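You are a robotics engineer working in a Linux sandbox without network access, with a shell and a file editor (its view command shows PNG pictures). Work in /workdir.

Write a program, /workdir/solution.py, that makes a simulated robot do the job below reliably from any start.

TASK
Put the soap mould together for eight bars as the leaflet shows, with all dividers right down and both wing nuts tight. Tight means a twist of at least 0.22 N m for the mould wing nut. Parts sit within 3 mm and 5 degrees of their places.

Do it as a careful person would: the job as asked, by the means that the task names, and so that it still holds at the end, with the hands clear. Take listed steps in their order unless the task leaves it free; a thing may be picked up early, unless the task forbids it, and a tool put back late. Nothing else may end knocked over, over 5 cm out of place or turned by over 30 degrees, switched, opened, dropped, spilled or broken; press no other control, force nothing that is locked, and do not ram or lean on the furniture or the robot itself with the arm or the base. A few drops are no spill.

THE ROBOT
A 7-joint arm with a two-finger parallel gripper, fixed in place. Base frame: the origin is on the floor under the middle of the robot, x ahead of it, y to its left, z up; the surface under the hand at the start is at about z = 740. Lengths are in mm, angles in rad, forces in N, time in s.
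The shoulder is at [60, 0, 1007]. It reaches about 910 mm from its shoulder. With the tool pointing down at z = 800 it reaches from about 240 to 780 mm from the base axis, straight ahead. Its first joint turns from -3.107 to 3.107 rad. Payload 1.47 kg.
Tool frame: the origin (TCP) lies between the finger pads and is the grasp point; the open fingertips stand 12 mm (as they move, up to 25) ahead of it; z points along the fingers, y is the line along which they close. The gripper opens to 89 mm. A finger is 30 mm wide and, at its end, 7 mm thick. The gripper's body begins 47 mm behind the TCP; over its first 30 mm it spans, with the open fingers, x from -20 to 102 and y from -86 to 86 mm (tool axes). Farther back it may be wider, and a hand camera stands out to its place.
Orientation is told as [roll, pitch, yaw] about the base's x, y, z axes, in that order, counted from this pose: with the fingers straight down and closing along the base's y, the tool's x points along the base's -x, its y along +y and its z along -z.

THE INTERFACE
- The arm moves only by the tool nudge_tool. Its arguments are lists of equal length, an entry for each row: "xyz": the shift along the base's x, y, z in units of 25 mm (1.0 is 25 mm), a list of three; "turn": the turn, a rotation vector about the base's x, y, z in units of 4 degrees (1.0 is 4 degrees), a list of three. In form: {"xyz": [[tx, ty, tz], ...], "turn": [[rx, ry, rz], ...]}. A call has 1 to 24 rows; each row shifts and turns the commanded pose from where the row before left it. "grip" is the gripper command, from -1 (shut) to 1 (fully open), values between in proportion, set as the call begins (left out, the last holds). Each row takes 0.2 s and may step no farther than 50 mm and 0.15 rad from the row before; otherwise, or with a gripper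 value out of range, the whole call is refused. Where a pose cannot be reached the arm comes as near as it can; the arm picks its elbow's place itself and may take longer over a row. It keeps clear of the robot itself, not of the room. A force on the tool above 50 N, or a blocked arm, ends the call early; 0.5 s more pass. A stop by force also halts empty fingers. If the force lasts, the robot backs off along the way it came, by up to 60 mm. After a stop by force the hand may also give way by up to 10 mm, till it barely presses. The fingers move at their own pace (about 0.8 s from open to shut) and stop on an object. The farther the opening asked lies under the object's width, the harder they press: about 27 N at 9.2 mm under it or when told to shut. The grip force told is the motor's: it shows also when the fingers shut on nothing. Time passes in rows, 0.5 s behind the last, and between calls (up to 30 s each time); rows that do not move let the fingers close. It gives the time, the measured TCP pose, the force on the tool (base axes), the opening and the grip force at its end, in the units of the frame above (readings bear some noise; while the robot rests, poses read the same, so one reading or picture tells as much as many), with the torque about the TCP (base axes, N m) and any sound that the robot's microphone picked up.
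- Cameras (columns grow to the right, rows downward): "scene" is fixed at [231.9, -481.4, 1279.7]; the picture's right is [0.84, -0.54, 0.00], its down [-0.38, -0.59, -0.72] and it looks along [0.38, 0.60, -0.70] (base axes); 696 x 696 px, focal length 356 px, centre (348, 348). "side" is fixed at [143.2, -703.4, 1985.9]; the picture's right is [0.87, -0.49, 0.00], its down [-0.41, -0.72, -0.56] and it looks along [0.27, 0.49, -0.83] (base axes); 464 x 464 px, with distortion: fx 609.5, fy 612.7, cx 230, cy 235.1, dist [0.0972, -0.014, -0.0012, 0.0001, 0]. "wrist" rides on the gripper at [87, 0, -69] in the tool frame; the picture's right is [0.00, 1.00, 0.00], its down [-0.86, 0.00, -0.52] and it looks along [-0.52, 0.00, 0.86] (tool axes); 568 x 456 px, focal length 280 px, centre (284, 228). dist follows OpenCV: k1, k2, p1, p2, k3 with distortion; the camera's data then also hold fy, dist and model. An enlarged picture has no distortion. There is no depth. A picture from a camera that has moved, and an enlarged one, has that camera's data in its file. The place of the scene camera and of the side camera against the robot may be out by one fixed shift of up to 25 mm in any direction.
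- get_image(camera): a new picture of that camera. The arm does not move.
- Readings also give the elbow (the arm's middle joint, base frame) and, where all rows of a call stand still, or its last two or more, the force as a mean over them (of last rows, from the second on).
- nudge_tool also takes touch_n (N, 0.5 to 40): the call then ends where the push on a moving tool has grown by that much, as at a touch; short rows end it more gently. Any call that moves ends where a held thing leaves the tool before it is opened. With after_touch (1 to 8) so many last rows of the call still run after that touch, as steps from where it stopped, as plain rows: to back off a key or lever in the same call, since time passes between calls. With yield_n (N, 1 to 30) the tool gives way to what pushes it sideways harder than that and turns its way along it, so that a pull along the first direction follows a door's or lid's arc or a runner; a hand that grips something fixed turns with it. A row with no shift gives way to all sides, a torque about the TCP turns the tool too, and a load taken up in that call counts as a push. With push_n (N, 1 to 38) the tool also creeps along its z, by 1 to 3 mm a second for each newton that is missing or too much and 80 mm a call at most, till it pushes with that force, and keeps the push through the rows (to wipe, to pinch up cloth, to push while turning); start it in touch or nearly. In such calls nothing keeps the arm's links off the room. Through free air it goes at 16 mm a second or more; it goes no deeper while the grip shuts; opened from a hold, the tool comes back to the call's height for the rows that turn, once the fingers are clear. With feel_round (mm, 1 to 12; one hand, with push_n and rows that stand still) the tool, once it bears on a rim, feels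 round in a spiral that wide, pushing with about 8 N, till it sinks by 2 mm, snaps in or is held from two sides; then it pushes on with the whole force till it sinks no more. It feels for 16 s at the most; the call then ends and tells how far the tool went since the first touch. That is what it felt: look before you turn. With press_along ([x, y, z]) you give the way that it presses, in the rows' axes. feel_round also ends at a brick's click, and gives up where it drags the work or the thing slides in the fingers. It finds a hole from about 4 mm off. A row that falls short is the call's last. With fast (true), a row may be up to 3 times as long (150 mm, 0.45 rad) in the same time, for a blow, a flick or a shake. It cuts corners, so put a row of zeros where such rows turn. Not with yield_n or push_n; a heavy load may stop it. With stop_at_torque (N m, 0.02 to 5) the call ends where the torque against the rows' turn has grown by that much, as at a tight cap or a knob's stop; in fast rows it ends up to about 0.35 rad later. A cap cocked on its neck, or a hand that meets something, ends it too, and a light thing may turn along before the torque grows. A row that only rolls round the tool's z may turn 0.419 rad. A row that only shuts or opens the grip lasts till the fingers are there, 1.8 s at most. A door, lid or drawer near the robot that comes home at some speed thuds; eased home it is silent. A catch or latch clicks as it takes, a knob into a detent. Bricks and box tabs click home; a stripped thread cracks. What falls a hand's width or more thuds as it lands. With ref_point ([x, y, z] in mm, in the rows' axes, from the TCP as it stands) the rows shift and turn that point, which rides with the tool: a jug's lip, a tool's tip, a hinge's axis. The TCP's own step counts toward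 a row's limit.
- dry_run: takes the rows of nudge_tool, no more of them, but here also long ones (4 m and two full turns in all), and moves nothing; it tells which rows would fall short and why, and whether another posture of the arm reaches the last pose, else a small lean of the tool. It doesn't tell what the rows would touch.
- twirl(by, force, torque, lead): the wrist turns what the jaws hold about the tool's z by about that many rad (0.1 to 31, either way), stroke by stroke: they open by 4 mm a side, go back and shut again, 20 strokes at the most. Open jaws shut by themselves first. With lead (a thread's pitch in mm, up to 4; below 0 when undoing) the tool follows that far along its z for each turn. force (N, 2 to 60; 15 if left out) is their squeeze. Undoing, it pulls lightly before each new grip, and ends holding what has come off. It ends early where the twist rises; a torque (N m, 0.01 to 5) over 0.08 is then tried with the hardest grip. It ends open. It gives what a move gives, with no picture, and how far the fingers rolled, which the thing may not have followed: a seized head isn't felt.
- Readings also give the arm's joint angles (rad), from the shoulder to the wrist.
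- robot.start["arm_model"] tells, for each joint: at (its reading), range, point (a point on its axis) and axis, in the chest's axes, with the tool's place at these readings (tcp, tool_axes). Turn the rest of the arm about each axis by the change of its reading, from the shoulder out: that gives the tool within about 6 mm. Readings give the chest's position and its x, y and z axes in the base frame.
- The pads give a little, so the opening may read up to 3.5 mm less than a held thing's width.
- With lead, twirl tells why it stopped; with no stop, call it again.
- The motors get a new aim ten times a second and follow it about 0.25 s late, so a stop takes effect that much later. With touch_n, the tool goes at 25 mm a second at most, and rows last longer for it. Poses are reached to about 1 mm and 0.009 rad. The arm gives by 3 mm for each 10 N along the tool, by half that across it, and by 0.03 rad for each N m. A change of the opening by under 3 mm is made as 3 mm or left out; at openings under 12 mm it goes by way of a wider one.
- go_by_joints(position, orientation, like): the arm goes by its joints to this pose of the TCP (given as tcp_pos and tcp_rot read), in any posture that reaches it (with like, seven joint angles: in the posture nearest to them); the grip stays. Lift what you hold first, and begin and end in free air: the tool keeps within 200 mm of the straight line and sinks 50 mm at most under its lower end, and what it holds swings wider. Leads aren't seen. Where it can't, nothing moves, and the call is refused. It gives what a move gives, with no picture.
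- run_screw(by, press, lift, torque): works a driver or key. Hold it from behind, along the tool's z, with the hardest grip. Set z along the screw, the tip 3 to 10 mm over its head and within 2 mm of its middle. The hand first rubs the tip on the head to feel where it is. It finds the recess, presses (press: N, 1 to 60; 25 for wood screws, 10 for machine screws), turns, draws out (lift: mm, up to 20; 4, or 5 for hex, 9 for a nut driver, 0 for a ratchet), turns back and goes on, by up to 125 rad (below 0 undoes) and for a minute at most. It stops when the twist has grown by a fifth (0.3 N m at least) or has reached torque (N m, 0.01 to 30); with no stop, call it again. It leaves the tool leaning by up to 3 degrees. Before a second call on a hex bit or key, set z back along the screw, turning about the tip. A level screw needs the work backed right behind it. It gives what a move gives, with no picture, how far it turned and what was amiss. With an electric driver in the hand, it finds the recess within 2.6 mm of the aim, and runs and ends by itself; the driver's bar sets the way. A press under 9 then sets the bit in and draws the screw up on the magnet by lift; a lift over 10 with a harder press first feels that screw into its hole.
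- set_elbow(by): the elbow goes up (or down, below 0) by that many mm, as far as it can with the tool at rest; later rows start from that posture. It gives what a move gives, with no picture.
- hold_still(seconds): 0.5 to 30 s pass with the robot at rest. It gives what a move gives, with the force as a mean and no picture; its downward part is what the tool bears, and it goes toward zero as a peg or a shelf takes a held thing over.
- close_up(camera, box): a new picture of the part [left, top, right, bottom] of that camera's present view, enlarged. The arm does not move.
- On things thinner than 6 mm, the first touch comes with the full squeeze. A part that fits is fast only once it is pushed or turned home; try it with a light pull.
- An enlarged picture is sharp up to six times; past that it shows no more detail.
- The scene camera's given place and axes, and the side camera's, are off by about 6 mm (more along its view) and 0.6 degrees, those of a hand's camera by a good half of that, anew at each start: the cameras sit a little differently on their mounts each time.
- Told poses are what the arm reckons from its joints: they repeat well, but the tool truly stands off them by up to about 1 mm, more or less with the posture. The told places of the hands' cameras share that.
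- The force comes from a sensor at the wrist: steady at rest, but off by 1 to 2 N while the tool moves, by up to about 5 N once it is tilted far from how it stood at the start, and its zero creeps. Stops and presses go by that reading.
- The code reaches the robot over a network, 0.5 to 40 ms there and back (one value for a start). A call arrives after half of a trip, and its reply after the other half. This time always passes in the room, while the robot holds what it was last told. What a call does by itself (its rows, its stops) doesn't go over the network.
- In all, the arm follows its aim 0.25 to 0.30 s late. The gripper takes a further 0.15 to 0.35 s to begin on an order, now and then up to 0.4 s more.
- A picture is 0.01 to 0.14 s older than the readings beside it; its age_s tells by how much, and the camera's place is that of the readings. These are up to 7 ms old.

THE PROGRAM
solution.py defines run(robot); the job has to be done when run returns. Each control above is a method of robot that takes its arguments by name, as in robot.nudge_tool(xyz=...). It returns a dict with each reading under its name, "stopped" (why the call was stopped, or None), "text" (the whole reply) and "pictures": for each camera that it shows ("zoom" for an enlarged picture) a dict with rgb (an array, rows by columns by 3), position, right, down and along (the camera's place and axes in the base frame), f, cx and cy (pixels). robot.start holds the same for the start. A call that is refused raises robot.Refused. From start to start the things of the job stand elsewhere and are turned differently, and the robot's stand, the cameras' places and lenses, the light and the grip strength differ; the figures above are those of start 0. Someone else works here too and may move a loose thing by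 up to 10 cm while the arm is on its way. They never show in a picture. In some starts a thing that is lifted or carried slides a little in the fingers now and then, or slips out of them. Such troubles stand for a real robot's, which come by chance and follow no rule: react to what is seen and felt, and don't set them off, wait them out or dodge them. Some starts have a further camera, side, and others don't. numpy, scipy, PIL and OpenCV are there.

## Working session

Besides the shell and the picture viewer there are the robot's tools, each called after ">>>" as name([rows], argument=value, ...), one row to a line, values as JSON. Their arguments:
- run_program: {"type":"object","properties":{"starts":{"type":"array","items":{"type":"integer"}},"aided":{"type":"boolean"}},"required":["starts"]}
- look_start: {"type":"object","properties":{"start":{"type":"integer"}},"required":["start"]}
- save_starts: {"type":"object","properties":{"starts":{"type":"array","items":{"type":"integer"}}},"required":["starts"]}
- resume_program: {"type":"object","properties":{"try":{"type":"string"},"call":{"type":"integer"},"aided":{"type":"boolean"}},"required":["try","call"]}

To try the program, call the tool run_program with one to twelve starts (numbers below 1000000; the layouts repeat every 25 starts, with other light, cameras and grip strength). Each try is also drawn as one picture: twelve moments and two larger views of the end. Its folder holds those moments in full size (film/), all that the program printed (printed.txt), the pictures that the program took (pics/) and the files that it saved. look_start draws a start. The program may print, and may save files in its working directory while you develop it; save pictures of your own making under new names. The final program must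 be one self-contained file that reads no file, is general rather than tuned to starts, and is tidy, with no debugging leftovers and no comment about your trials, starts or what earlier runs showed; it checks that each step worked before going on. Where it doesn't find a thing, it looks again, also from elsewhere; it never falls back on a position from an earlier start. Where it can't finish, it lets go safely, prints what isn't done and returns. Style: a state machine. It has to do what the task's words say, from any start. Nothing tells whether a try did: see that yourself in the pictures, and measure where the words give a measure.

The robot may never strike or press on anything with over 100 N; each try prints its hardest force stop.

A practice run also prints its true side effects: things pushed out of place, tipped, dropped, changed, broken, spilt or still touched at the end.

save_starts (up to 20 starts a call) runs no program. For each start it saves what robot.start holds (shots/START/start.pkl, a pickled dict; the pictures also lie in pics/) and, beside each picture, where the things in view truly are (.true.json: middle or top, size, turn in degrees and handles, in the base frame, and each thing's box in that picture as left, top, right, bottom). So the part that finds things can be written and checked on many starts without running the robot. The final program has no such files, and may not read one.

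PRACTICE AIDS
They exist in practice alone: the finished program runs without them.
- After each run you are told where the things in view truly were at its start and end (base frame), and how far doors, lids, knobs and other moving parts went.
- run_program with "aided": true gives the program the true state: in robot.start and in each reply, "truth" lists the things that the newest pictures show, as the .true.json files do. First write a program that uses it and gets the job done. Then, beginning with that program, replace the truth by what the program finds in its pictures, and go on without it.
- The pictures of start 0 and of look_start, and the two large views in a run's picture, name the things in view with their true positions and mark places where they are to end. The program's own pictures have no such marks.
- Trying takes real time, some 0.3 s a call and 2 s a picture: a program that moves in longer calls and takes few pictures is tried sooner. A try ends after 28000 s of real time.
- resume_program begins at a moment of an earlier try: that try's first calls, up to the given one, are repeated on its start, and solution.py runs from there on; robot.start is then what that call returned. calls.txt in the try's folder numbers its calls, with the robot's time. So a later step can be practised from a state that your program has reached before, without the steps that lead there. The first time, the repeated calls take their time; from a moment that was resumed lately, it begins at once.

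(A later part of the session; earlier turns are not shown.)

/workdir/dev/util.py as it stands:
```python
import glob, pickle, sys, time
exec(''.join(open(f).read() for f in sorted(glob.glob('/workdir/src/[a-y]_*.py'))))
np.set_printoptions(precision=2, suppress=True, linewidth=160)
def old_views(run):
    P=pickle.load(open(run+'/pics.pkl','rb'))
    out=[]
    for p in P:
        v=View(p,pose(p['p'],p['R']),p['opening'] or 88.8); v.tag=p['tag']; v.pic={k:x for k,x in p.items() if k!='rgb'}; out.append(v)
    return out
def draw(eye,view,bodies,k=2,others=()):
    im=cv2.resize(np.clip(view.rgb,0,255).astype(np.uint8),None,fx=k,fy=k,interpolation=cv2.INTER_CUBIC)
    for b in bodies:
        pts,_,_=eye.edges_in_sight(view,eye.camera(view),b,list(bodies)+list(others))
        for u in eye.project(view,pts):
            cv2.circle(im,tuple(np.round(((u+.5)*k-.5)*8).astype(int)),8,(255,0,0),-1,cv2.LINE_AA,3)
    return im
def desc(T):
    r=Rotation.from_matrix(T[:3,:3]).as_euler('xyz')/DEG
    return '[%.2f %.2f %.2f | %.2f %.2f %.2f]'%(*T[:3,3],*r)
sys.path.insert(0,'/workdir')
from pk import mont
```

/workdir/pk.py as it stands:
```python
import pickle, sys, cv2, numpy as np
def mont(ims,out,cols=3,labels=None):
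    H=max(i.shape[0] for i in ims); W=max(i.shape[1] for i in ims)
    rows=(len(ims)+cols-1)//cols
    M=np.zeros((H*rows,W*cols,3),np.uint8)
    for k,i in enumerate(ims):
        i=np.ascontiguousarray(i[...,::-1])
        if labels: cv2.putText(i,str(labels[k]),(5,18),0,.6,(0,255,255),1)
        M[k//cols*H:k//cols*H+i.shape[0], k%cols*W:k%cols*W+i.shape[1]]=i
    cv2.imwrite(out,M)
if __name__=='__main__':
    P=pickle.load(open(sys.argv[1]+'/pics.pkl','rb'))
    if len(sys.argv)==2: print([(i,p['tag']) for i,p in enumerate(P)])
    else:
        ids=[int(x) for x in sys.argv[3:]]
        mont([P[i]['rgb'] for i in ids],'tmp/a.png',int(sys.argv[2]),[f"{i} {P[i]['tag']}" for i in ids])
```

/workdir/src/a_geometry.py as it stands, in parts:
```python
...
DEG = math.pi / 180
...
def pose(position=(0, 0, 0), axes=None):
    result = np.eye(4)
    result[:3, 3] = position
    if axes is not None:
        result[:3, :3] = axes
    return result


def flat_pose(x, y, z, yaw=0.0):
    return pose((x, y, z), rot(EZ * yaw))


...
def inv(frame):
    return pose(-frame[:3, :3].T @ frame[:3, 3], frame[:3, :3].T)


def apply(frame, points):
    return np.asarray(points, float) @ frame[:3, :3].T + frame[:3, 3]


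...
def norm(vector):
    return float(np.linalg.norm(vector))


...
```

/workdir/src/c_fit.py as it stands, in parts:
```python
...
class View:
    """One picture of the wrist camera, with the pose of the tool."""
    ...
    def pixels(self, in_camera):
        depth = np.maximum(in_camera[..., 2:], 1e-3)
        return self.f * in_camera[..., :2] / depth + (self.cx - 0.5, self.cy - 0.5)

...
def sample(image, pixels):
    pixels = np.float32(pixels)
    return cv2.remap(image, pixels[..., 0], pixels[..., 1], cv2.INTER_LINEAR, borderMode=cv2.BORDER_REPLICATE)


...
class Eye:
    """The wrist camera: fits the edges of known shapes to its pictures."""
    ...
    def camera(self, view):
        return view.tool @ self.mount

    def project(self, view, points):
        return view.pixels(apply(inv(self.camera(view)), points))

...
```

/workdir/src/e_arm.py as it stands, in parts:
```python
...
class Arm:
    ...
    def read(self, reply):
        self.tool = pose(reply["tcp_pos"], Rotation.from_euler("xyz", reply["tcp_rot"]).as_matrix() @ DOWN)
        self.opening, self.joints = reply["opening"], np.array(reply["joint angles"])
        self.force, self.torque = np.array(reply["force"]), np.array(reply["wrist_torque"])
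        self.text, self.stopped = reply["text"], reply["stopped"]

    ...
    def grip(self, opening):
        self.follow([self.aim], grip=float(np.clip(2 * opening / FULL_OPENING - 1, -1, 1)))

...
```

>>> run_program(starts=[0,1,2,3,4,5,6,7,8,9,10,11], aided=true)

```text
start 0: the program ran to its end; ended at 28 s after 25 calls; force stops 0; side effects: none; picture: runs/006_start0/film.png
truly, at the start (base frame, mm): soap mould base middle [529.0, 79.0, 786.0], turned -11.0 degrees; long mould side middle [409.0, 455.0, 772.0], turned -46.0 degrees; long mould side middle [627.0, 248.0, 768.0], turned 178.0 degrees; short mould end middle [535.0, -137.0, 771.0], turned -180.0 degrees; short mould end middle [535.0, -313.0, 771.0], turned 0.0 degrees; long divider middle [535.0, 382.0, 771.0], turned -90.0 degrees; cross divider middle [535.0, -181.0, 771.0], turned 0.0 degrees; cross divider middle [535.0, -225.0, 771.0], turned 0.0 degrees; cross divider middle [535.0, -269.0, 771.0], turned 0.0 degrees; teal clamp bar middle [742.0, 292.0, 750.0], turned -3.0 degrees; teal clamp bar middle [740.0, -289.0, 750.0], turned 76.0 degrees; mould wing nut middle [533.0, -462.0, 748.0], turned 54.0 degrees; mould wing nut middle [550.0, -377.0, 748.0], turned -15.0 degrees
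truly, at the end (base frame, mm): soap mould base middle [529.0, 79.0, 786.0], turned -11.0 degrees; long mould side middle [409.0, 455.0, 772.0], turned -46.0 degrees; long mould side middle [627.0, 248.0, 768.0], turned 178.0 degrees; short mould end middle [535.0, -137.0, 771.0], turned -180.0 degrees; short mould end middle [535.0, -313.0, 771.0], turned 0.0 degrees; long divider middle [535.0, 382.0, 771.0], turned -90.0 degrees; cross divider middle [535.0, -181.0, 771.0], turned 0.0 degrees; cross divider middle [535.0, -225.0, 771.0], turned 0.0 degrees; cross divider middle [535.0, -269.0, 771.0], turned 0.0 degrees; teal clamp bar middle [742.0, 292.0, 750.0], turned -3.0 degrees; teal clamp bar middle [740.0, -289.0, 750.0], turned 76.0 degrees; mould wing nut middle [533.0, -462.0, 748.0], turned 54.0 degrees; mould wing nut middle [550.0, -377.0, 748.0], turned -15.0 degrees
648.8463834178135 246.83526528709535 75.88729676730641
-50 224.00100826065636 [-0.906 -0.312  0.028  2.232  0.017  0.674 -0.012] (0.20415614169069873, 0.004642055443179835) None
-25 224.03528577497417 [-0.644 -0.318  0.187  2.231  0.103  0.679 -0.073] (0.3177157993001193, 0.003568287671202899) None
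0 224.07752481734593 [-0.414 -0.335  0.374  2.227  0.204  0.693 -0.148] (0.6044656980956127, 0.005522454720935288) None
25 224.11980917757182 [-0.175 -0.37   0.543  2.224  0.319  0.712 -0.234] (1.1550695655215226, 0.004339041191034261) None
50 224.15421666996167 [ 0.075 -0.414  0.698  2.21   0.445  0.745 -0.323] (0.8138769640417731, 0.0031246274102317475) None

start 1: the program ran to its end; ended at 11 s after 11 calls; force stops 0; side effects: none; picture: runs/006_start1/film.png
truly, at the start (base frame, mm): soap mould base middle [590.0, -1.0, 786.0], turned 30.0 degrees; long mould side middle [729.0, 339.0, 768.0], turned -100.0 degrees; long mould side middle [381.0, 279.0, 772.0], turned -152.0 degrees; short mould end middle [535.0, -187.0, 771.0], turned -180.0 degrees; short mould end middle [535.0, -363.0, 771.0], turned 0.0 degrees; long divider middle [535.0, 332.0, 771.0], turned -90.0 degrees; cross divider middle [535.0, -231.0, 771.0], turned 0.0 degrees; cross divider middle [535.0, -275.0, 771.0], turned 0.0 degrees; cross divider middle [535.0, -319.0, 771.0], turned 0.0 degrees; teal clamp bar middle [636.0, 307.0, 750.0], turned -93.0 degrees; teal clamp bar middle [708.0, -234.0, 750.0], turned -165.0 degrees; mould wing nut middle [530.0, -491.0, 748.0], turned 10.0 degrees; mould wing nut middle [477.0, -424.0, 749.0], turned 20.0 degrees
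truly, at the end (base frame, mm): soap mould base middle [590.0, -1.0, 786.0], turned 30.0 degrees; long mould side middle [729.0, 339.0, 768.0], turned -100.0 degrees; long mould side middle [381.0, 279.0, 772.0], turned -152.0 degrees; short mould end middle [535.0, -187.0, 771.0], turned -180.0 degrees; short mould end middle [535.0, -363.0, 771.0], turned 0.0 degrees; long divider middle [535.0, 332.0, 771.0], turned -90.0 degrees; cross divider middle [535.0, -231.0, 771.0], turned 0.0 degrees; cross divider middle [535.0, -275.0, 771.0], turned 0.0 degrees; cross divider middle [535.0, -319.0, 771.0], turned 0.0 degrees; teal clamp bar middle [636.0, 307.0, 750.0], turned -93.0 degrees; teal clamp bar middle [708.0, -234.0, 750.0], turned -165.0 degrees; mould wing nut middle [530.0, -491.0, 748.0], turned 10.0 degrees; mould wing nut middle [477.0, -424.0, 749.0], turned 20.0 degrees
648.756513941664 246.8049382858494 76.01817175990232
-50 224.0179908145596 [-0.866 -0.307 -0.005  2.227  0.     0.681  0.   ] (0.3278973613944702, 0.00397470703324099) None
-25 224.05243024603982 [-0.607 -0.312  0.161  2.229  0.079  0.681 -0.052] (0.7106938030560578, 0.0034463772229984648) None
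0 224.09472672592835 [-0.389 -0.33   0.353  2.225  0.195  0.691 -0.136] (0.3343694737027784, 0.003086107039832838) None
25 224.13695331439118 [-0.119 -0.354  0.499  2.218  0.281  0.71  -0.201] (0.6023019898640555, 0.005423612750813232) None
50 224.17119868436032 [ 0.131 -0.398  0.656  2.213  0.41   0.733 -0.297] (0.4659356684056682, 0.003933249107450633) None

start 2: the program ran to its end; ended at 12 s after 11 calls; force stops 0; side effects: none; picture: runs/006_start2/film.png
truly, at the start (base frame, mm): soap mould base middle [586.0, 31.0, 786.0], turned -87.0 degrees; long mould side middle [485.0, 332.0, 774.0], turned -90.0 degrees; long mould side middle [354.0, 214.0, 768.0], turned -118.0 degrees; short mould end middle [535.0, -187.0, 771.0], turned -180.0 degrees; short mould end middle [535.0, -363.0, 771.0], turned 0.0 degrees; long divider middle [535.0, 332.0, 771.0], turned -90.0 degrees; cross divider middle [535.0, -231.0, 771.0], turned 0.0 degrees; cross divider middle [535.0, -275.0, 771.0], turned 0.0 degrees; cross divider middle [535.0, -319.0, 771.0], turned 0.0 degrees; teal clamp bar middle [780.0, 247.0, 750.0], turned 19.0 degrees; teal clamp bar middle [672.0, -227.0, 750.0], turned -84.0 degrees; mould wing nut middle [395.0, -508.0, 748.0], turned -56.0 degrees; mould wing nut middle [600.0, -423.0, 748.0], turned -49.0 degrees
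truly, at the end (base frame, mm): soap mould base middle [586.0, 31.0, 786.0], turned -87.0 degrees; long mould side middle [485.0, 332.0, 774.0], turned -90.0 degrees; long mould side middle [354.0, 214.0, 768.0], turned -118.0 degrees; short mould end middle [535.0, -187.0, 771.0], turned -180.0 degrees; short mould end middle [535.0, -363.0, 771.0], turned 0.0 degrees; long divider middle [535.0, 332.0, 771.0], turned -90.0 degrees; cross divider middle [535.0, -231.0, 771.0], turned 0.0 degrees; cross divider middle [535.0, -275.0, 771.0], turned 0.0 degrees; cross divider middle [535.0, -319.0, 771.0], turned 0.0 degrees; teal clamp bar middle [780.0, 247.0, 750.0], turned 19.0 degrees; teal clamp bar middle [672.0, -227.0, 750.0], turned -84.0 degrees; mould wing nut middle [395.0, -508.0, 748.0], turned -56.0 degrees; mould wing nut middle [600.0, -423.0, 748.0], turned -49.0 degrees
648.7738736070725 246.84844955495646 76.01021610490386
-50 223.9945758349083 [-0.803 -0.311 -0.061  2.229 -0.035  0.684  0.026] (0.2937115294689907, 0.004640054251817749) None
-25 223.96016033771798 [-0.59  -0.311  0.141  2.227  0.072  0.682 -0.049] (1.0418198023550223, 0.004123466911542593) None
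0 223.91787315472635 [-0.325 -0.326  0.297  2.231  0.164  0.681 -0.119] (0.912656398914878, 0.004494264187542947) None
25 223.87563700168386 [-0.098 -0.351  0.483  2.222  0.265  0.7   -0.188] (0.6344168220239619, 0.005191884581367795) None
50 223.84136754956035 [ 0.143 -0.396  0.646  2.217  0.394  0.73  -0.284] (0.43522465128337157, 0.0046585682731178) None

start 3: the program ran to its end; ended at 11 s after 11 calls; force stops 0; side effects: none; picture: runs/006_start3/film.png
truly, at the start (base frame, mm): soap mould base middle [518.0, 84.0, 786.0], turned 178.0 degrees; long mould side middle [437.0, 350.0, 768.0], turned -97.0 degrees; long mould side middle [635.0, 432.0, 774.0], turned 90.0 degrees; short mould end middle [585.0, -87.0, 771.0], turned -180.0 degrees; short mould end middle [585.0, -263.0, 771.0], turned 0.0 degrees; long divider middle [585.0, 432.0, 771.0], turned -90.0 degrees; cross divider middle [585.0, -131.0, 771.0], turned 0.0 degrees; cross divider middle [585.0, -175.0, 771.0], turned 0.0 degrees; cross divider middle [585.0, -219.0, 771.0], turned 0.0 degrees; teal clamp bar middle [783.0, 211.0, 750.0], turned -17.0 degrees; teal clamp bar middle [758.0, -153.0, 750.0], turned 70.0 degrees; mould wing nut middle [597.0, -394.0, 748.0], turned -18.0 degrees; mould wing nut middle [597.0, -295.0, 747.0], turned -167.0 degrees
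truly, at the end (base frame, mm): soap mould base middle [518.0, 84.0, 786.0], turned 178.0 degrees; long mould side middle [437.0, 350.0, 768.0], turned -97.0 degrees; long mould side middle [635.0, 432.0, 774.0], turned 90.0 degrees; short mould end middle [585.0, -87.0, 771.0], turned -180.0 degrees; short mould end middle [585.0, -263.0, 771.0], turned 0.0 degrees; long divider middle [585.0, 432.0, 771.0], turned -90.0 degrees; cross divider middle [585.0, -131.0, 771.0], turned 0.0 degrees; cross divider middle [585.0, -175.0, 771.0], turned 0.0 degrees; cross divider middle [585.0, -219.0, 771.0], turned 0.0 degrees; teal clamp bar middle [783.0, 211.0, 750.0], turned -17.0 degrees; teal clamp bar middle [758.0, -153.0, 750.0], turned 70.0 degrees; mould wing nut middle [597.0, -394.0, 748.0], turned -18.0 degrees; mould wing nut middle [597.0, -295.0, 747.0], turned -167.0 degrees
648.8992041912761 246.7589724136725 76.02565049605555
-50 223.85347123431535 [-0.829 -0.311 -0.042  2.232 -0.021  0.677  0.014] (0.5792038280085724, 0.00021500663476340843) None
-25 223.81918509100376 [-0.572 -0.312  0.126  2.229  0.061  0.682 -0.044] (0.6755954063481484, 0.004720647083750436) None
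0 223.7769438668754 [-0.353 -0.326  0.318  2.227  0.173  0.686 -0.127] (1.0114924767120235, 0.0037549832741792582) None
25 223.7346616387091 [-0.086 -0.349  0.469  2.224  0.262  0.7   -0.188] (0.9893019722417942, 0.005191884581367795) None
50 223.7002626851916 [ 0.154 -0.393  0.637  2.217  0.384  0.728 -0.276] (0.84189553131158, 0.006308404525790367) None

start 4: the program ran to its end; ended at 12 s after 11 calls; force stops 0; side effects: none; picture: runs/006_start4/film.png
truly, at the start (base frame, mm): soap mould base middle [566.0, 24.0, 786.0], turned -175.0 degrees; long mould side middle [298.0, 240.0, 768.0], turned 73.0 degrees; long mould side middle [585.0, 282.0, 774.0], turned 90.0 degrees; short mould end middle [535.0, -237.0, 771.0], turned -180.0 degrees; short mould end middle [535.0, -413.0, 771.0], turned 0.0 degrees; long divider middle [535.0, 282.0, 771.0], turned -90.0 degrees; cross divider middle [535.0, -281.0, 771.0], turned 0.0 degrees; cross divider middle [535.0, -325.0, 771.0], turned 0.0 degrees; cross divider middle [535.0, -369.0, 771.0], turned 0.0 degrees; teal clamp bar middle [723.0, 340.0, 750.0], turned -34.0 degrees; teal clamp bar middle [735.0, -334.0, 750.0], turned 106.0 degrees; mould wing nut middle [439.0, -454.0, 748.0], turned -69.0 degrees; mould wing nut middle [514.0, -486.0, 748.0], turned -3.0 degrees
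truly, at the end (base frame, mm): soap mould base middle [566.0, 24.0, 786.0], turned -175.0 degrees; long mould side middle [298.0, 240.0, 768.0], turned 73.0 degrees; long mould side middle [585.0, 282.0, 774.0], turned 90.0 degrees; short mould end middle [535.0, -237.0, 771.0], turned -180.0 degrees; short mould end middle [535.0, -413.0, 771.0], turned 0.0 degrees; long divider middle [535.0, 282.0, 771.0], turned -90.0 degrees; cross divider middle [535.0, -281.0, 771.0], turned 0.0 degrees; cross divider middle [535.0, -325.0, 771.0], turned 0.0 degrees; cross divider middle [535.0, -369.0, 771.0], turned 0.0 degrees; teal clamp bar middle [723.0, 340.0, 750.0], turned -34.0 degrees; teal clamp bar middle [735.0, -334.0, 750.0], turned 106.0 degrees; mould wing nut middle [439.0, -454.0, 748.0], turned -69.0 degrees; mould wing nut middle [514.0, -486.0, 748.0], turned -3.0 degrees
648.8457731211452 246.8282847586545 75.93403613071361
-50 224.94526673755428 [-0.86  -0.305 -0.01   2.224 -0.012  0.684  0.01 ] (0.35371009761332395, 0.0054889812219283286) None
-25 224.97960950713878 [-0.599 -0.311  0.148  2.224  0.082  0.684 -0.056] (0.6709704637278179, 0.0046951869130068755) None
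0 225.02187183333632 [-0.38  -0.326  0.344  2.222  0.19   0.689 -0.138] (0.622568023947057, 0.0018128445649043133) None
25 225.0641331594162 [-0.113 -0.346  0.492  2.211  0.279  0.71  -0.201] (1.0073070161094881, 0.0052553353259643535) None
50 225.0984756261119 [ 0.117 -0.393  0.667  2.203  0.403  0.738 -0.29 ] (1.155973303303836, 0.005118149268199919) None

start 5: the program ran to its end; ended at 12 s after 11 calls; force stops 0; side effects: none; picture: runs/006_start5/film.png
truly, at the start (base frame, mm): soap mould base middle [602.0, 12.0, 786.0], turned -5.0 degrees; long mould side middle [435.0, 448.0, 768.0], turned -120.0 degrees; long mould side middle [379.0, 68.0, 768.0], turned -105.0 degrees; short mould end middle [535.0, -187.0, 771.0], turned -180.0 degrees; short mould end middle [535.0, -363.0, 771.0], turned 0.0 degrees; long divider middle [535.0, 332.0, 771.0], turned -90.0 degrees; cross divider middle [535.0, -231.0, 771.0], turned 0.0 degrees; cross divider middle [535.0, -275.0, 771.0], turned 0.0 degrees; cross divider middle [535.0, -319.0, 771.0], turned 0.0 degrees; teal clamp bar middle [767.0, 226.0, 750.0], turned 74.0 degrees; teal clamp bar middle [845.0, -190.0, 750.0], turned 20.0 degrees; mould wing nut middle [345.0, -333.0, 748.0], turned 177.0 degrees; mould wing nut middle [398.0, -301.0, 748.0], turned 9.0 degrees
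truly, at the end (base frame, mm): soap mould base middle [602.0, 12.0, 786.0], turned -5.0 degrees; long mould side middle [435.0, 448.0, 768.0], turned -120.0 degrees; long mould side middle [379.0, 68.0, 768.0], turned -105.0 degrees; short mould end middle [535.0, -187.0, 771.0], turned -180.0 degrees; short mould end middle [535.0, -363.0, 771.0], turned 0.0 degrees; long divider middle [535.0, 332.0, 771.0], turned -90.0 degrees; cross divider middle [535.0, -231.0, 771.0], turned 0.0 degrees; cross divider middle [535.0, -275.0, 771.0], turned 0.0 degrees; cross divider middle [535.0, -319.0, 771.0], turned 0.0 degrees; teal clamp bar middle [767.0, 226.0, 750.0], turned 74.0 degrees; teal clamp bar middle [845.0, -190.0, 750.0], turned 20.0 degrees; mould wing nut middle [345.0, -333.0, 748.0], turned 177.0 degrees; mould wing nut middle [398.0, -301.0, 748.0], turned 9.0 degrees
648.7993798239088 246.80683190596915 76.03241232881268
-50 224.8768299906106 [-0.84  -0.307 -0.031  2.227 -0.009  0.679  0.003] (0.6746972413484447, 0.0040427326047080756) None
-25 224.87682999061076 [-0.588 -0.312  0.141  2.227  0.065  0.679 -0.042] (1.0034665165778387, 0.005154704875443955) None
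0 224.87682999061053 [-0.323 -0.319  0.291  2.222  0.162  0.691 -0.117] (0.7539620018054136, 0.0025605056794694857) None
25 224.87682999061053 [-0.101 -0.347  0.482  2.218  0.276  0.703 -0.199] (0.7199405522839938, 0.0018161537687424335) None
50 224.8768299906106 [ 0.168 -0.382  0.627  2.208  0.375  0.731 -0.265] (0.9389532494384601, 0.004605379066453638) None

start 6: the program ran to its end; ended at 12 s after 11 calls; force stops 0; side effects: none; picture: runs/006_start6/film.png
truly, at the start (base frame, mm): soap mould base middle [546.0, 3.0, 786.0], turned 89.0 degrees; long mould side middle [286.0, 143.0, 768.0], turned -67.0 degrees; long mould side middle [585.0, 332.0, 774.0], turned 90.0 degrees; short mould end middle [535.0, -187.0, 771.0], turned -180.0 degrees; short mould end middle [535.0, -363.0, 771.0], turned 0.0 degrees; long divider middle [535.0, 332.0, 771.0], turned -90.0 degrees; cross divider middle [535.0, -231.0, 771.0], turned 0.0 degrees; cross divider middle [535.0, -275.0, 771.0], turned 0.0 degrees; cross divider middle [535.0, -319.0, 771.0], turned 0.0 degrees; teal clamp bar middle [671.0, 317.0, 750.0], turned -74.0 degrees; teal clamp bar middle [695.0, -182.0, 750.0], turned 103.0 degrees; mould wing nut middle [441.0, -416.0, 748.0], turned 148.0 degrees; mould wing nut middle [583.0, -480.0, 748.0], turned -19.0 degrees
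truly, at the end (base frame, mm): soap mould base middle [546.0, 3.0, 786.0], turned 89.0 degrees; long mould side middle [286.0, 143.0, 768.0], turned -67.0 degrees; long mould side middle [585.0, 332.0, 774.0], turned 90.0 degrees; short mould end middle [535.0, -187.0, 771.0], turned -180.0 degrees; short mould end middle [535.0, -363.0, 771.0], turned 0.0 degrees; long divider middle [535.0, 332.0, 771.0], turned -90.0 degrees; cross divider middle [535.0, -231.0, 771.0], turned 0.0 degrees; cross divider middle [535.0, -275.0, 771.0], turned 0.0 degrees; cross divider middle [535.0, -319.0, 771.0], turned 0.0 degrees; teal clamp bar middle [671.0, 317.0, 750.0], turned -74.0 degrees; teal clamp bar middle [695.0, -182.0, 750.0], turned 103.0 degrees; mould wing nut middle [441.0, -416.0, 748.0], turned 148.0 degrees; mould wing nut middle [583.0, -480.0, 748.0], turned -19.0 degrees
648.849193481165 246.81045765584338 75.97985253811206
-50 224.16700570020532 [-0.82  -0.307 -0.045  2.225 -0.026  0.684  0.016] (0.3820250355280169, 0.005205309224316352) None
-25 224.2014029966437 [-0.567 -0.311  0.119  2.225  0.061  0.684 -0.044] (0.317062132027314, 0.0027991981506832703) None
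0 224.24368463928363 [-0.353 -0.326  0.321  2.227  0.171  0.688 -0.122] (0.8183742757361336, 0.0036599132784288996) None
25 224.28592646037197 [-0.086 -0.347  0.471  2.22   0.26   0.705 -0.188] (0.40160433238657706, 0.005767345083540372) None
50 224.320214269345 [ 0.148 -0.391  0.642  2.213  0.387  0.73  -0.281] (0.7974358518354832, 0.006191189828220677) None

start 7: the program ran to its end; ended at 11 s after 11 calls; force stops 0; side effects: none; picture: runs/006_start7/film.png
truly, at the start (base frame, mm): soap mould base middle [395.0, 27.0, 786.0], turned -24.0 degrees; long mould side middle [409.0, 212.0, 768.0], turned -1.0 degrees; long mould side middle [409.0, 416.0, 768.0], turned -119.0 degrees; short mould end middle [535.0, -137.0, 771.0], turned -180.0 degrees; short mould end middle [535.0, -313.0, 771.0], turned 0.0 degrees; long divider middle [535.0, 382.0, 771.0], turned -90.0 degrees; cross divider middle [535.0, -181.0, 771.0], turned 0.0 degrees; cross divider middle [535.0, -225.0, 771.0], turned 0.0 degrees; cross divider middle [535.0, -269.0, 771.0], turned 0.0 degrees; teal clamp bar middle [759.0, 388.0, 750.0], turned 16.0 degrees; teal clamp bar middle [722.0, -317.0, 750.0], turned -124.0 degrees; mould wing nut middle [487.0, -409.0, 748.0], turned -21.0 degrees; mould wing nut middle [589.0, -387.0, 748.0], turned 143.0 degrees
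truly, at the end (base frame, mm): soap mould base middle [395.0, 27.0, 786.0], turned -24.0 degrees; long mould side middle [409.0, 212.0, 768.0], turned -1.0 degrees; long mould side middle [409.0, 416.0, 768.0], turned -119.0 degrees; short mould end middle [535.0, -137.0, 771.0], turned -180.0 degrees; short mould end middle [535.0, -313.0, 771.0], turned 0.0 degrees; long divider middle [535.0, 382.0, 771.0], turned -90.0 degrees; cross divider middle [535.0, -181.0, 771.0], turned 0.0 degrees; cross divider middle [535.0, -225.0, 771.0], turned 0.0 degrees; cross divider middle [535.0, -269.0, 771.0], turned 0.0 degrees; teal clamp bar middle [759.0, 388.0, 750.0], turned 16.0 degrees; teal clamp bar middle [722.0, -317.0, 750.0], turned -124.0 degrees; mould wing nut middle [487.0, -409.0, 748.0], turned -21.0 degrees; mould wing nut middle [589.0, -387.0, 748.0], turned 143.0 degrees
648.8340547056534 246.81419594151953 76.01074056829862
-50 225.02969892706238 [-0.857 -0.307 -0.016  2.225 -0.005  0.679  0.003] (0.4836097423120346, 0.0029031839393854515) None
-25 225.02969892706233 [-0.6   -0.312  0.148  2.227  0.08   0.679 -0.056] (0.5527997910092995, 0.003115215196555077) None
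0 225.02969892706227 [-0.375 -0.33   0.34   2.225  0.192  0.688 -0.138] (0.6259259956902983, 0.003832054461017453) None
25 225.02969892706227 [-0.108 -0.349  0.489  2.217  0.279  0.71  -0.201] (0.6724486978549894, 0.0052553353259643535) None
50 225.02969892706233 [ 0.124 -0.398  0.66   2.21   0.408  0.737 -0.293] (0.8931901940642119, 0.0017988377727189895) None

start 8: the program ran to its end; ended at 13 s after 11 calls; force stops 0; side effects: none; picture: runs/006_start8/film.png
truly, at the start (base frame, mm): soap mould base middle [484.0, 200.0, 786.0], turned -167.0 degrees; long mould side middle [402.0, 368.0, 768.0], turned -175.0 degrees; long mould side middle [585.0, 532.0, 774.0], turned 90.0 degrees; short mould end middle [535.0, 13.0, 771.0], turned -180.0 degrees; short mould end middle [535.0, -163.0, 771.0], turned 0.0 degrees; long divider middle [535.0, 532.0, 771.0], turned -90.0 degrees; cross divider middle [535.0, -31.0, 771.0], turned 0.0 degrees; cross divider middle [535.0, -75.0, 771.0], turned 0.0 degrees; cross divider middle [535.0, -119.0, 771.0], turned 0.0 degrees; teal clamp bar middle [740.0, 408.0, 750.0], turned 56.0 degrees; teal clamp bar middle [664.0, -96.0, 750.0], turned 73.0 degrees; mould wing nut middle [319.0, -240.0, 748.0], turned -46.0 degrees; mould wing nut middle [731.0, -261.0, 748.0], turned -88.0 degrees
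truly, at the end (base frame, mm): soap mould base middle [484.0, 200.0, 786.0], turned -167.0 degrees; long mould side middle [402.0, 368.0, 768.0], turned -175.0 degrees; long mould side middle [585.0, 532.0, 774.0], turned 90.0 degrees; short mould end middle [535.0, 13.0, 771.0], turned -180.0 degrees; short mould end middle [535.0, -163.0, 771.0], turned 0.0 degrees; long divider middle [535.0, 532.0, 771.0], turned -90.0 degrees; cross divider middle [535.0, -31.0, 771.0], turned 0.0 degrees; cross divider middle [535.0, -75.0, 771.0], turned 0.0 degrees; cross divider middle [535.0, -119.0, 771.0], turned 0.0 degrees; teal clamp bar middle [740.0, 408.0, 750.0], turned 56.0 degrees; teal clamp bar middle [664.0, -96.0, 750.0], turned 73.0 degrees; mould wing nut middle [319.0, -240.0, 748.0], turned -46.0 degrees; mould wing nut middle [731.0, -261.0, 748.0], turned -88.0 degrees
648.8090646655196 246.73075857696642 75.9613900085749
-50 224.49760578773953 [-0.813 -0.309 -0.056  2.225 -0.031  0.684  0.021] (0.16240204247665235, 0.0026622045834924575) None
-25 224.53191975193522 [-0.559 -0.311  0.11   2.225  0.058  0.686 -0.04 ] (0.6110307990253141, 0.0021952437870862928) None
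0 224.57417182268318 [-0.337 -0.323  0.307  2.222  0.162  0.691 -0.119] (1.3911059173586933, 0.003898167837198742) None
25 224.6164433575799 [-0.106 -0.347  0.485  2.215  0.276  0.71  -0.199] (0.5050167980785069, 0.00417691728542298) None
50 224.65081457999827 [ 0.166 -0.384  0.623  2.211  0.382  0.728 -0.276] (0.5126586151651085, 0.002483590710332059) None

start 9: the program ran to its end; ended at 12 s after 11 calls; force stops 0; side effects: none; picture: runs/006_start9/film.png
truly, at the start (base frame, mm): soap mould base middle [446.0, 84.0, 786.0], turned 4.0 degrees; long mould side middle [435.0, 406.0, 768.0], turned -90.0 degrees; long mould side middle [585.0, 382.0, 774.0], turned 90.0 degrees; short mould end middle [535.0, -137.0, 771.0], turned -180.0 degrees; short mould end middle [535.0, -313.0, 771.0], turned 0.0 degrees; long divider middle [535.0, 382.0, 771.0], turned -90.0 degrees; cross divider middle [535.0, -181.0, 771.0], turned 0.0 degrees; cross divider middle [535.0, -225.0, 771.0], turned 0.0 degrees; cross divider middle [535.0, -269.0, 771.0], turned 0.0 degrees; teal clamp bar middle [673.0, 317.0, 750.0], turned -86.0 degrees; teal clamp bar middle [825.0, -237.0, 750.0], turned -151.0 degrees; mould wing nut middle [311.0, -374.0, 748.0], turned -107.0 degrees; mould wing nut middle [345.0, -254.0, 748.0], turned -106.0 degrees
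truly, at the end (base frame, mm): soap mould base middle [446.0, 84.0, 786.0], turned 4.0 degrees; long mould side middle [435.0, 406.0, 768.0], turned -90.0 degrees; long mould side middle [585.0, 382.0, 774.0], turned 90.0 degrees; short mould end middle [535.0, -137.0, 771.0], turned -180.0 degrees; short mould end middle [535.0, -313.0, 771.0], turned 0.0 degrees; long divider middle [535.0, 382.0, 771.0], turned -90.0 degrees; cross divider middle [535.0, -181.0, 771.0], turned 0.0 degrees; cross divider middle [535.0, -225.0, 771.0], turned 0.0 degrees; cross divider middle [535.0, -269.0, 771.0], turned 0.0 degrees; teal clamp bar middle [673.0, 317.0, 750.0], turned -86.0 degrees; teal clamp bar middle [825.0, -237.0, 750.0], turned -151.0 degrees; mould wing nut middle [311.0, -374.0, 748.0], turned -107.0 degrees; mould wing nut middle [345.0, -254.0, 748.0], turned -106.0 degrees
648.8139507031909 246.811031289031 76.01384633107952
-50 223.23961891880583 [-0.796 -0.314 -0.068  2.234 -0.04   0.677  0.026] (0.2386992142599688, 0.004881453310276992) None
-25 223.27401457645897 [-0.59  -0.314  0.141  2.231  0.068  0.682 -0.049] (0.5569059639509519, 0.004720647083750436) None
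0 223.316295641559 [-0.325 -0.326  0.295  2.227  0.162  0.689 -0.117] (0.5066481908510619, 0.00184297812243355) None
25 223.3585380511406 [-0.093 -0.354  0.478  2.227  0.276  0.696 -0.195] (1.1817474228517844, 0.003712830668083882) None
50 223.39282750718115 [ 0.145 -0.398  0.644  2.215  0.398  0.733 -0.284] (0.35544184890003805, 0.004309714417642281) None

start 10: the program ran to its end; ended at 12 s after 11 calls; force stops 0; side effects: none; picture: runs/006_start10/film.png
truly, at the start (base frame, mm): soap mould base middle [457.0, 117.0, 786.0], turned -168.0 degrees; long mould side middle [392.0, 412.0, 768.0], turned -55.0 degrees; long mould side middle [585.0, 432.0, 774.0], turned 90.0 degrees; short mould end middle [535.0, -87.0, 771.0], turned -180.0 degrees; short mould end middle [535.0, -263.0, 771.0], turned 0.0 degrees; long divider middle [535.0, 432.0, 771.0], turned -90.0 degrees; cross divider middle [535.0, -131.0, 771.0], turned 0.0 degrees; cross divider middle [535.0, -175.0, 771.0], turned 0.0 degrees; cross divider middle [535.0, -219.0, 771.0], turned 0.0 degrees; teal clamp bar middle [756.0, 399.0, 750.0], turned -139.0 degrees; teal clamp bar middle [711.0, -161.0, 750.0], turned 2.0 degrees; mould wing nut middle [502.0, -363.0, 748.0], turned 96.0 degrees; mould wing nut middle [684.0, -255.0, 748.0], turned 130.0 degrees
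truly, at the end (base frame, mm): soap mould base middle [457.0, 117.0, 786.0], turned -168.0 degrees; long mould side middle [392.0, 412.0, 768.0], turned -55.0 degrees; long mould side middle [585.0, 432.0, 774.0], turned 90.0 degrees; short mould end middle [535.0, -87.0, 771.0], turned -180.0 degrees; short mould end middle [535.0, -263.0, 771.0], turned 0.0 degrees; long divider middle [535.0, 432.0, 771.0], turned -90.0 degrees; cross divider middle [535.0, -131.0, 771.0], turned 0.0 degrees; cross divider middle [535.0, -175.0, 771.0], turned 0.0 degrees; cross divider middle [535.0, -219.0, 771.0], turned 0.0 degrees; teal clamp bar middle [756.0, 399.0, 750.0], turned -139.0 degrees; teal clamp bar middle [711.0, -161.0, 750.0], turned 2.0 degrees; mould wing nut middle [502.0, -363.0, 748.0], turned 96.0 degrees; mould wing nut middle [684.0, -255.0, 748.0], turned 130.0 degrees
648.8210777954773 246.82135097909043 76.02381666857251
-50 224.19659115960172 [-0.829 -0.311 -0.035  2.227 -0.023  0.681  0.019] (1.2359090779917654, 0.00349390216526486) None
-25 224.1621556142175 [-0.572 -0.314  0.126  2.232  0.065  0.677 -0.045] (0.2405255867802999, 0.0035818698258230355) None
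0 224.11986137315353 [-0.353 -0.326  0.321  2.224  0.169  0.691 -0.122] (0.2412561132936087, 0.00475480445462317) None
25 224.0776324795384 [-0.086 -0.346  0.473  2.218  0.26   0.705 -0.185] (0.8008242599581032, 0.006133505196138188) None
50 224.04338324746197 [ 0.159 -0.391  0.634  2.215  0.391  0.728 -0.279] (0.4322595932175271, 0.0019386433944410942) None

start 11: the program ran to its end; ended at 12 s after 11 calls; force stops 0; side effects: none; picture: runs/006_start11/film.png
truly, at the start (base frame, mm): soap mould base middle [655.0, -10.0, 786.0], turned 8.0 degrees; long mould side middle [406.0, 245.0, 768.0], turned -101.0 degrees; long mould side middle [585.0, 332.0, 774.0], turned 90.0 degrees; short mould end middle [535.0, -187.0, 771.0], turned -180.0 degrees; short mould end middle [535.0, -363.0, 771.0], turned 0.0 degrees; long divider middle [535.0, 332.0, 771.0], turned -90.0 degrees; cross divider middle [535.0, -231.0, 771.0], turned 0.0 degrees; cross divider middle [535.0, -275.0, 771.0], turned 0.0 degrees; cross divider middle [535.0, -319.0, 771.0], turned 0.0 degrees; teal clamp bar middle [712.0, 243.0, 750.0], turned -21.0 degrees; teal clamp bar middle [718.0, -301.0, 750.0], turned -137.0 degrees; mould wing nut middle [464.0, -431.0, 748.0], turned -34.0 degrees; mould wing nut middle [541.0, -472.0, 749.0], turned -21.0 degrees
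truly, at the end (base frame, mm): soap mould base middle [655.0, -10.0, 786.0], turned 8.0 degrees; long mould side middle [406.0, 245.0, 768.0], turned -101.0 degrees; long mould side middle [585.0, 332.0, 774.0], turned 90.0 degrees; short mould end middle [535.0, -187.0, 771.0], turned -180.0 degrees; short mould end middle [535.0, -363.0, 771.0], turned 0.0 degrees; long divider middle [535.0, 332.0, 771.0], turned -90.0 degrees; cross divider middle [535.0, -231.0, 771.0], turned 0.0 degrees; cross divider middle [535.0, -275.0, 771.0], turned 0.0 degrees; cross divider middle [535.0, -319.0, 771.0], turned 0.0 degrees; teal clamp bar middle [712.0, 243.0, 750.0], turned -21.0 degrees; teal clamp bar middle [718.0, -301.0, 750.0], turned -137.0 degrees; mould wing nut middle [464.0, -431.0, 748.0], turned -34.0 degrees; mould wing nut middle [541.0, -472.0, 749.0], turned -21.0 degrees
648.9498809826812 246.77764619972254 75.95000550444044
-50 223.54957802144537 [-0.86  -0.312 -0.012  2.234 -0.01   0.677  0.01 ] (0.6576861554952727, 0.00539786110232768) None
-25 223.51531155862637 [-0.6   -0.316  0.147  2.231  0.08   0.682 -0.054] (0.4797595014038051, 0.004565285755940179) None
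0 223.47307739052377 [-0.38  -0.332  0.344  2.227  0.182  0.691 -0.129] (0.9040639081108062, 0.006243516635382177) None
25 223.43078826667931 [-0.11  -0.356  0.489  2.227  0.279  0.7   -0.201] (0.6172429272987385, 0.005016765989799957) None
50 223.39636975490305 [ 0.131 -0.4    0.653  2.215  0.4    0.733 -0.29 ] (0.4764361326115075, 0.006482762553283656) None
```

```bash
cd /workdir; cat > dev/t6.py <<'EOF'
exec(open('/workdir/dev/util.py').read())
G=pickle.load(open('runs/006_start0/grip.pkl','rb')); ims=[]
for k,(P,T,o) in enumerate(G):
    if k in (1,2): continue
    C=pose(P['position'],np.array([P['right'],P['down'],P['along']]).T); v=View(P,T,o)
    a=np.arange(-130,130,.5); z=np.arange(-200,50,.5); A,Z=np.meshgrid(a,z)
    X=np.stack([A,0*A,Z],-1) if k<3 else np.stack([0*A,A,Z],-1)
    im=sample(v.rgb,v.pixels(apply(inv(C)@T,X))); im=(255*(im/255)**.6).astype(np.uint8)
    for g in range(-120,130,20): im[::3,int((g+130)*2)]=(255,0,0) if g==0 else (255,255,0)
    for g in range(-200,50,20): im[int((g+200)*2),::3]=(255,0,0) if g==0 else (255,255,0)
    ims.append(im); print(o,apply(inv(T),C[:3,3]))
mont(ims,'tmp/a.png',2)
EOF
python3 dev/t6.py
```

```text
88.8 [  -3.2  -532.16  -44.29]
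88.8 [532.55   0.36 -44.67]
34.0 [532.55   0.36 -44.67]
14.0 [532.55   0.36 -44.67]
```

View /workdir/tmp/a.png

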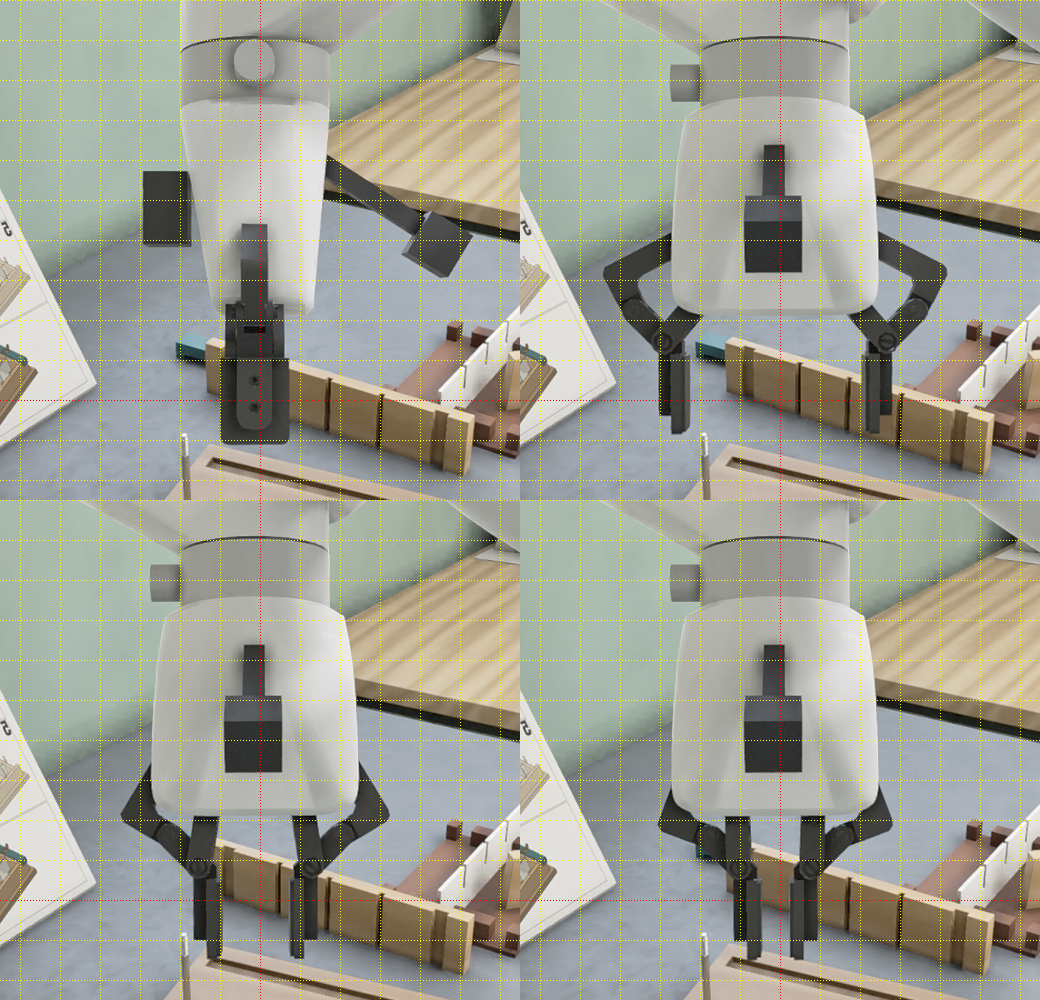

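```bash
cd /workdir; cat >> dev/util.py <<'EOF'
def load_survey(run):
    V,mount,truth=pickle.load(open(run+'/survey.pkl','rb'))
    eye=Eye.__new__(Eye); eye.mount=mount
    T={}
    for t in truth+[t for v in V for t in (v[3] or [])]: T[(t['name'],tuple(t['centre']))]=t
    return eye,[View(*v[:3]) for v in V],list(T.values())
EOF
cat > dev/t7.py <<'EOF'
exec(open('/workdir/dev/util.py').read())
ims=[]
for s in (1,5,8):
    eye,V,T=load_survey(f'runs/006_start{s}')
    ims+= [cv2.resize(v.rgb.astype(np.uint8),None,fx=.66,fy=.66,interpolation=cv2.INTER_AREA) for v in V[::-1]]
mont(ims,'tmp/a.png',5)
for s in range(12):
    eye,V,T=load_survey(f'runs/006_start{s}')
    out=[]
    for name,off in (('soap mould base',[0,30,-26]),('long mould side',[25,0,28]),('cross divider',[20,0,25]),('teal clamp bar',[30,0,10])):
        t=[t for t in T if t['name']==name][0]; p=apply(flat_pose(*t['centre'],t['yaw']*DEG),off)
        v=min(V,key=lambda v:norm(eye.camera(v)[:2,3]-p[:2])); c=sample(v.rgb,eye.project(v,p)[None,None])[0,0]
        out.append((c/np.median(v.rgb.reshape(-1,3),axis=0)).round(1))
    print(s,np.median(V[2].rgb.reshape(-1,3),axis=0),*out,[(t['centre'],t['size'],t['yaw']) for t in T if 'leaf' in t['name']])
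EOF
python3 dev/t7.py
```

```text
0 [117. 125. 128.] [1.3 1.1 0.8] [1.7 1.6 1.5] [1.6 1.5 1.5] [1.  1.3 1.5] []
1 [106. 106. 101.] [1.6 1.3 1. ] [1.7 1.6 1.4] [1.7 1.6 1.5] [0.7 1.2 1.3] []
2 [123. 125. 125.] [1.4 1.1 0.9] [1.7 1.6 1.4] [0.9 0.8 0.8] [1.  1.3 1.4] [([848.0, -89.0, 873.0], [420.0, 193.0, 265.0], -78.0)]
3 [101. 109. 114.] [1.6 1.3 1. ] [1.5 1.5 1.2] [2.7 2.5 2.5] [0.7 1.1 1.3] []
4 [125. 125. 119.] [1.5 1.2 0.9] [1.6 1.6 1.4] [1.7 1.7 1.7] [1.  1.4 1.5] [([882.0, -14.0, 873.0], [420.0, 193.0, 265.0], -91.0)]
5 [100.  96.  91.] [1.6 1.3 1.1] [1.6 1.5 1.3] [2.3 2.2 2.2] [1.  1.4 1.5] []
6 [117. 116. 109.] [1.5 1.3 1. ] [1.4 1.5 1.6] [0.5 0.4 0.3] [0.7 1.1 1.2] [([890.0, 112.0, 873.0], [420.0, 193.0, 265.0], -100.0)]
7 [107. 117. 119.] [1.7 1.4 1.2] [1.9 1.6 1.5] [2.5 2.3 2.3] [0.9 1.2 1.3] [([875.0, 35.0, 873.0], [420.0, 193.0, 265.0], -83.0)]
8 [111. 112. 112.] [1.4 1.2 0.9] [1.5 1.5 1.3] [1.5 1.4 1.3] [1.1 1.4 1.6] []
9 [99. 98. 96.] [1.4 1.1 0.9] [1.7 1.6 1.4] [0.9 0.8 0.8] [0.7 1.1 1.4] [([881.0, 82.0, 873.0], [420.0, 193.0, 265.0], -74.0)]
10 [106. 114. 117.] [1.7 1.4 1.1] [1.7 1.6 1.4] [1.5 1.3 1.3] [1.  1.3 1.5] []
11 [110. 116. 110.] [1.5 1.2 1. ] [0.9 0.9 0.8] [0.5 0.4 0.3] [0.8 1.2 1.3] [([933.0, 16.0, 873.0], [420.0, 193.0, 265.0], -91.0)]
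```

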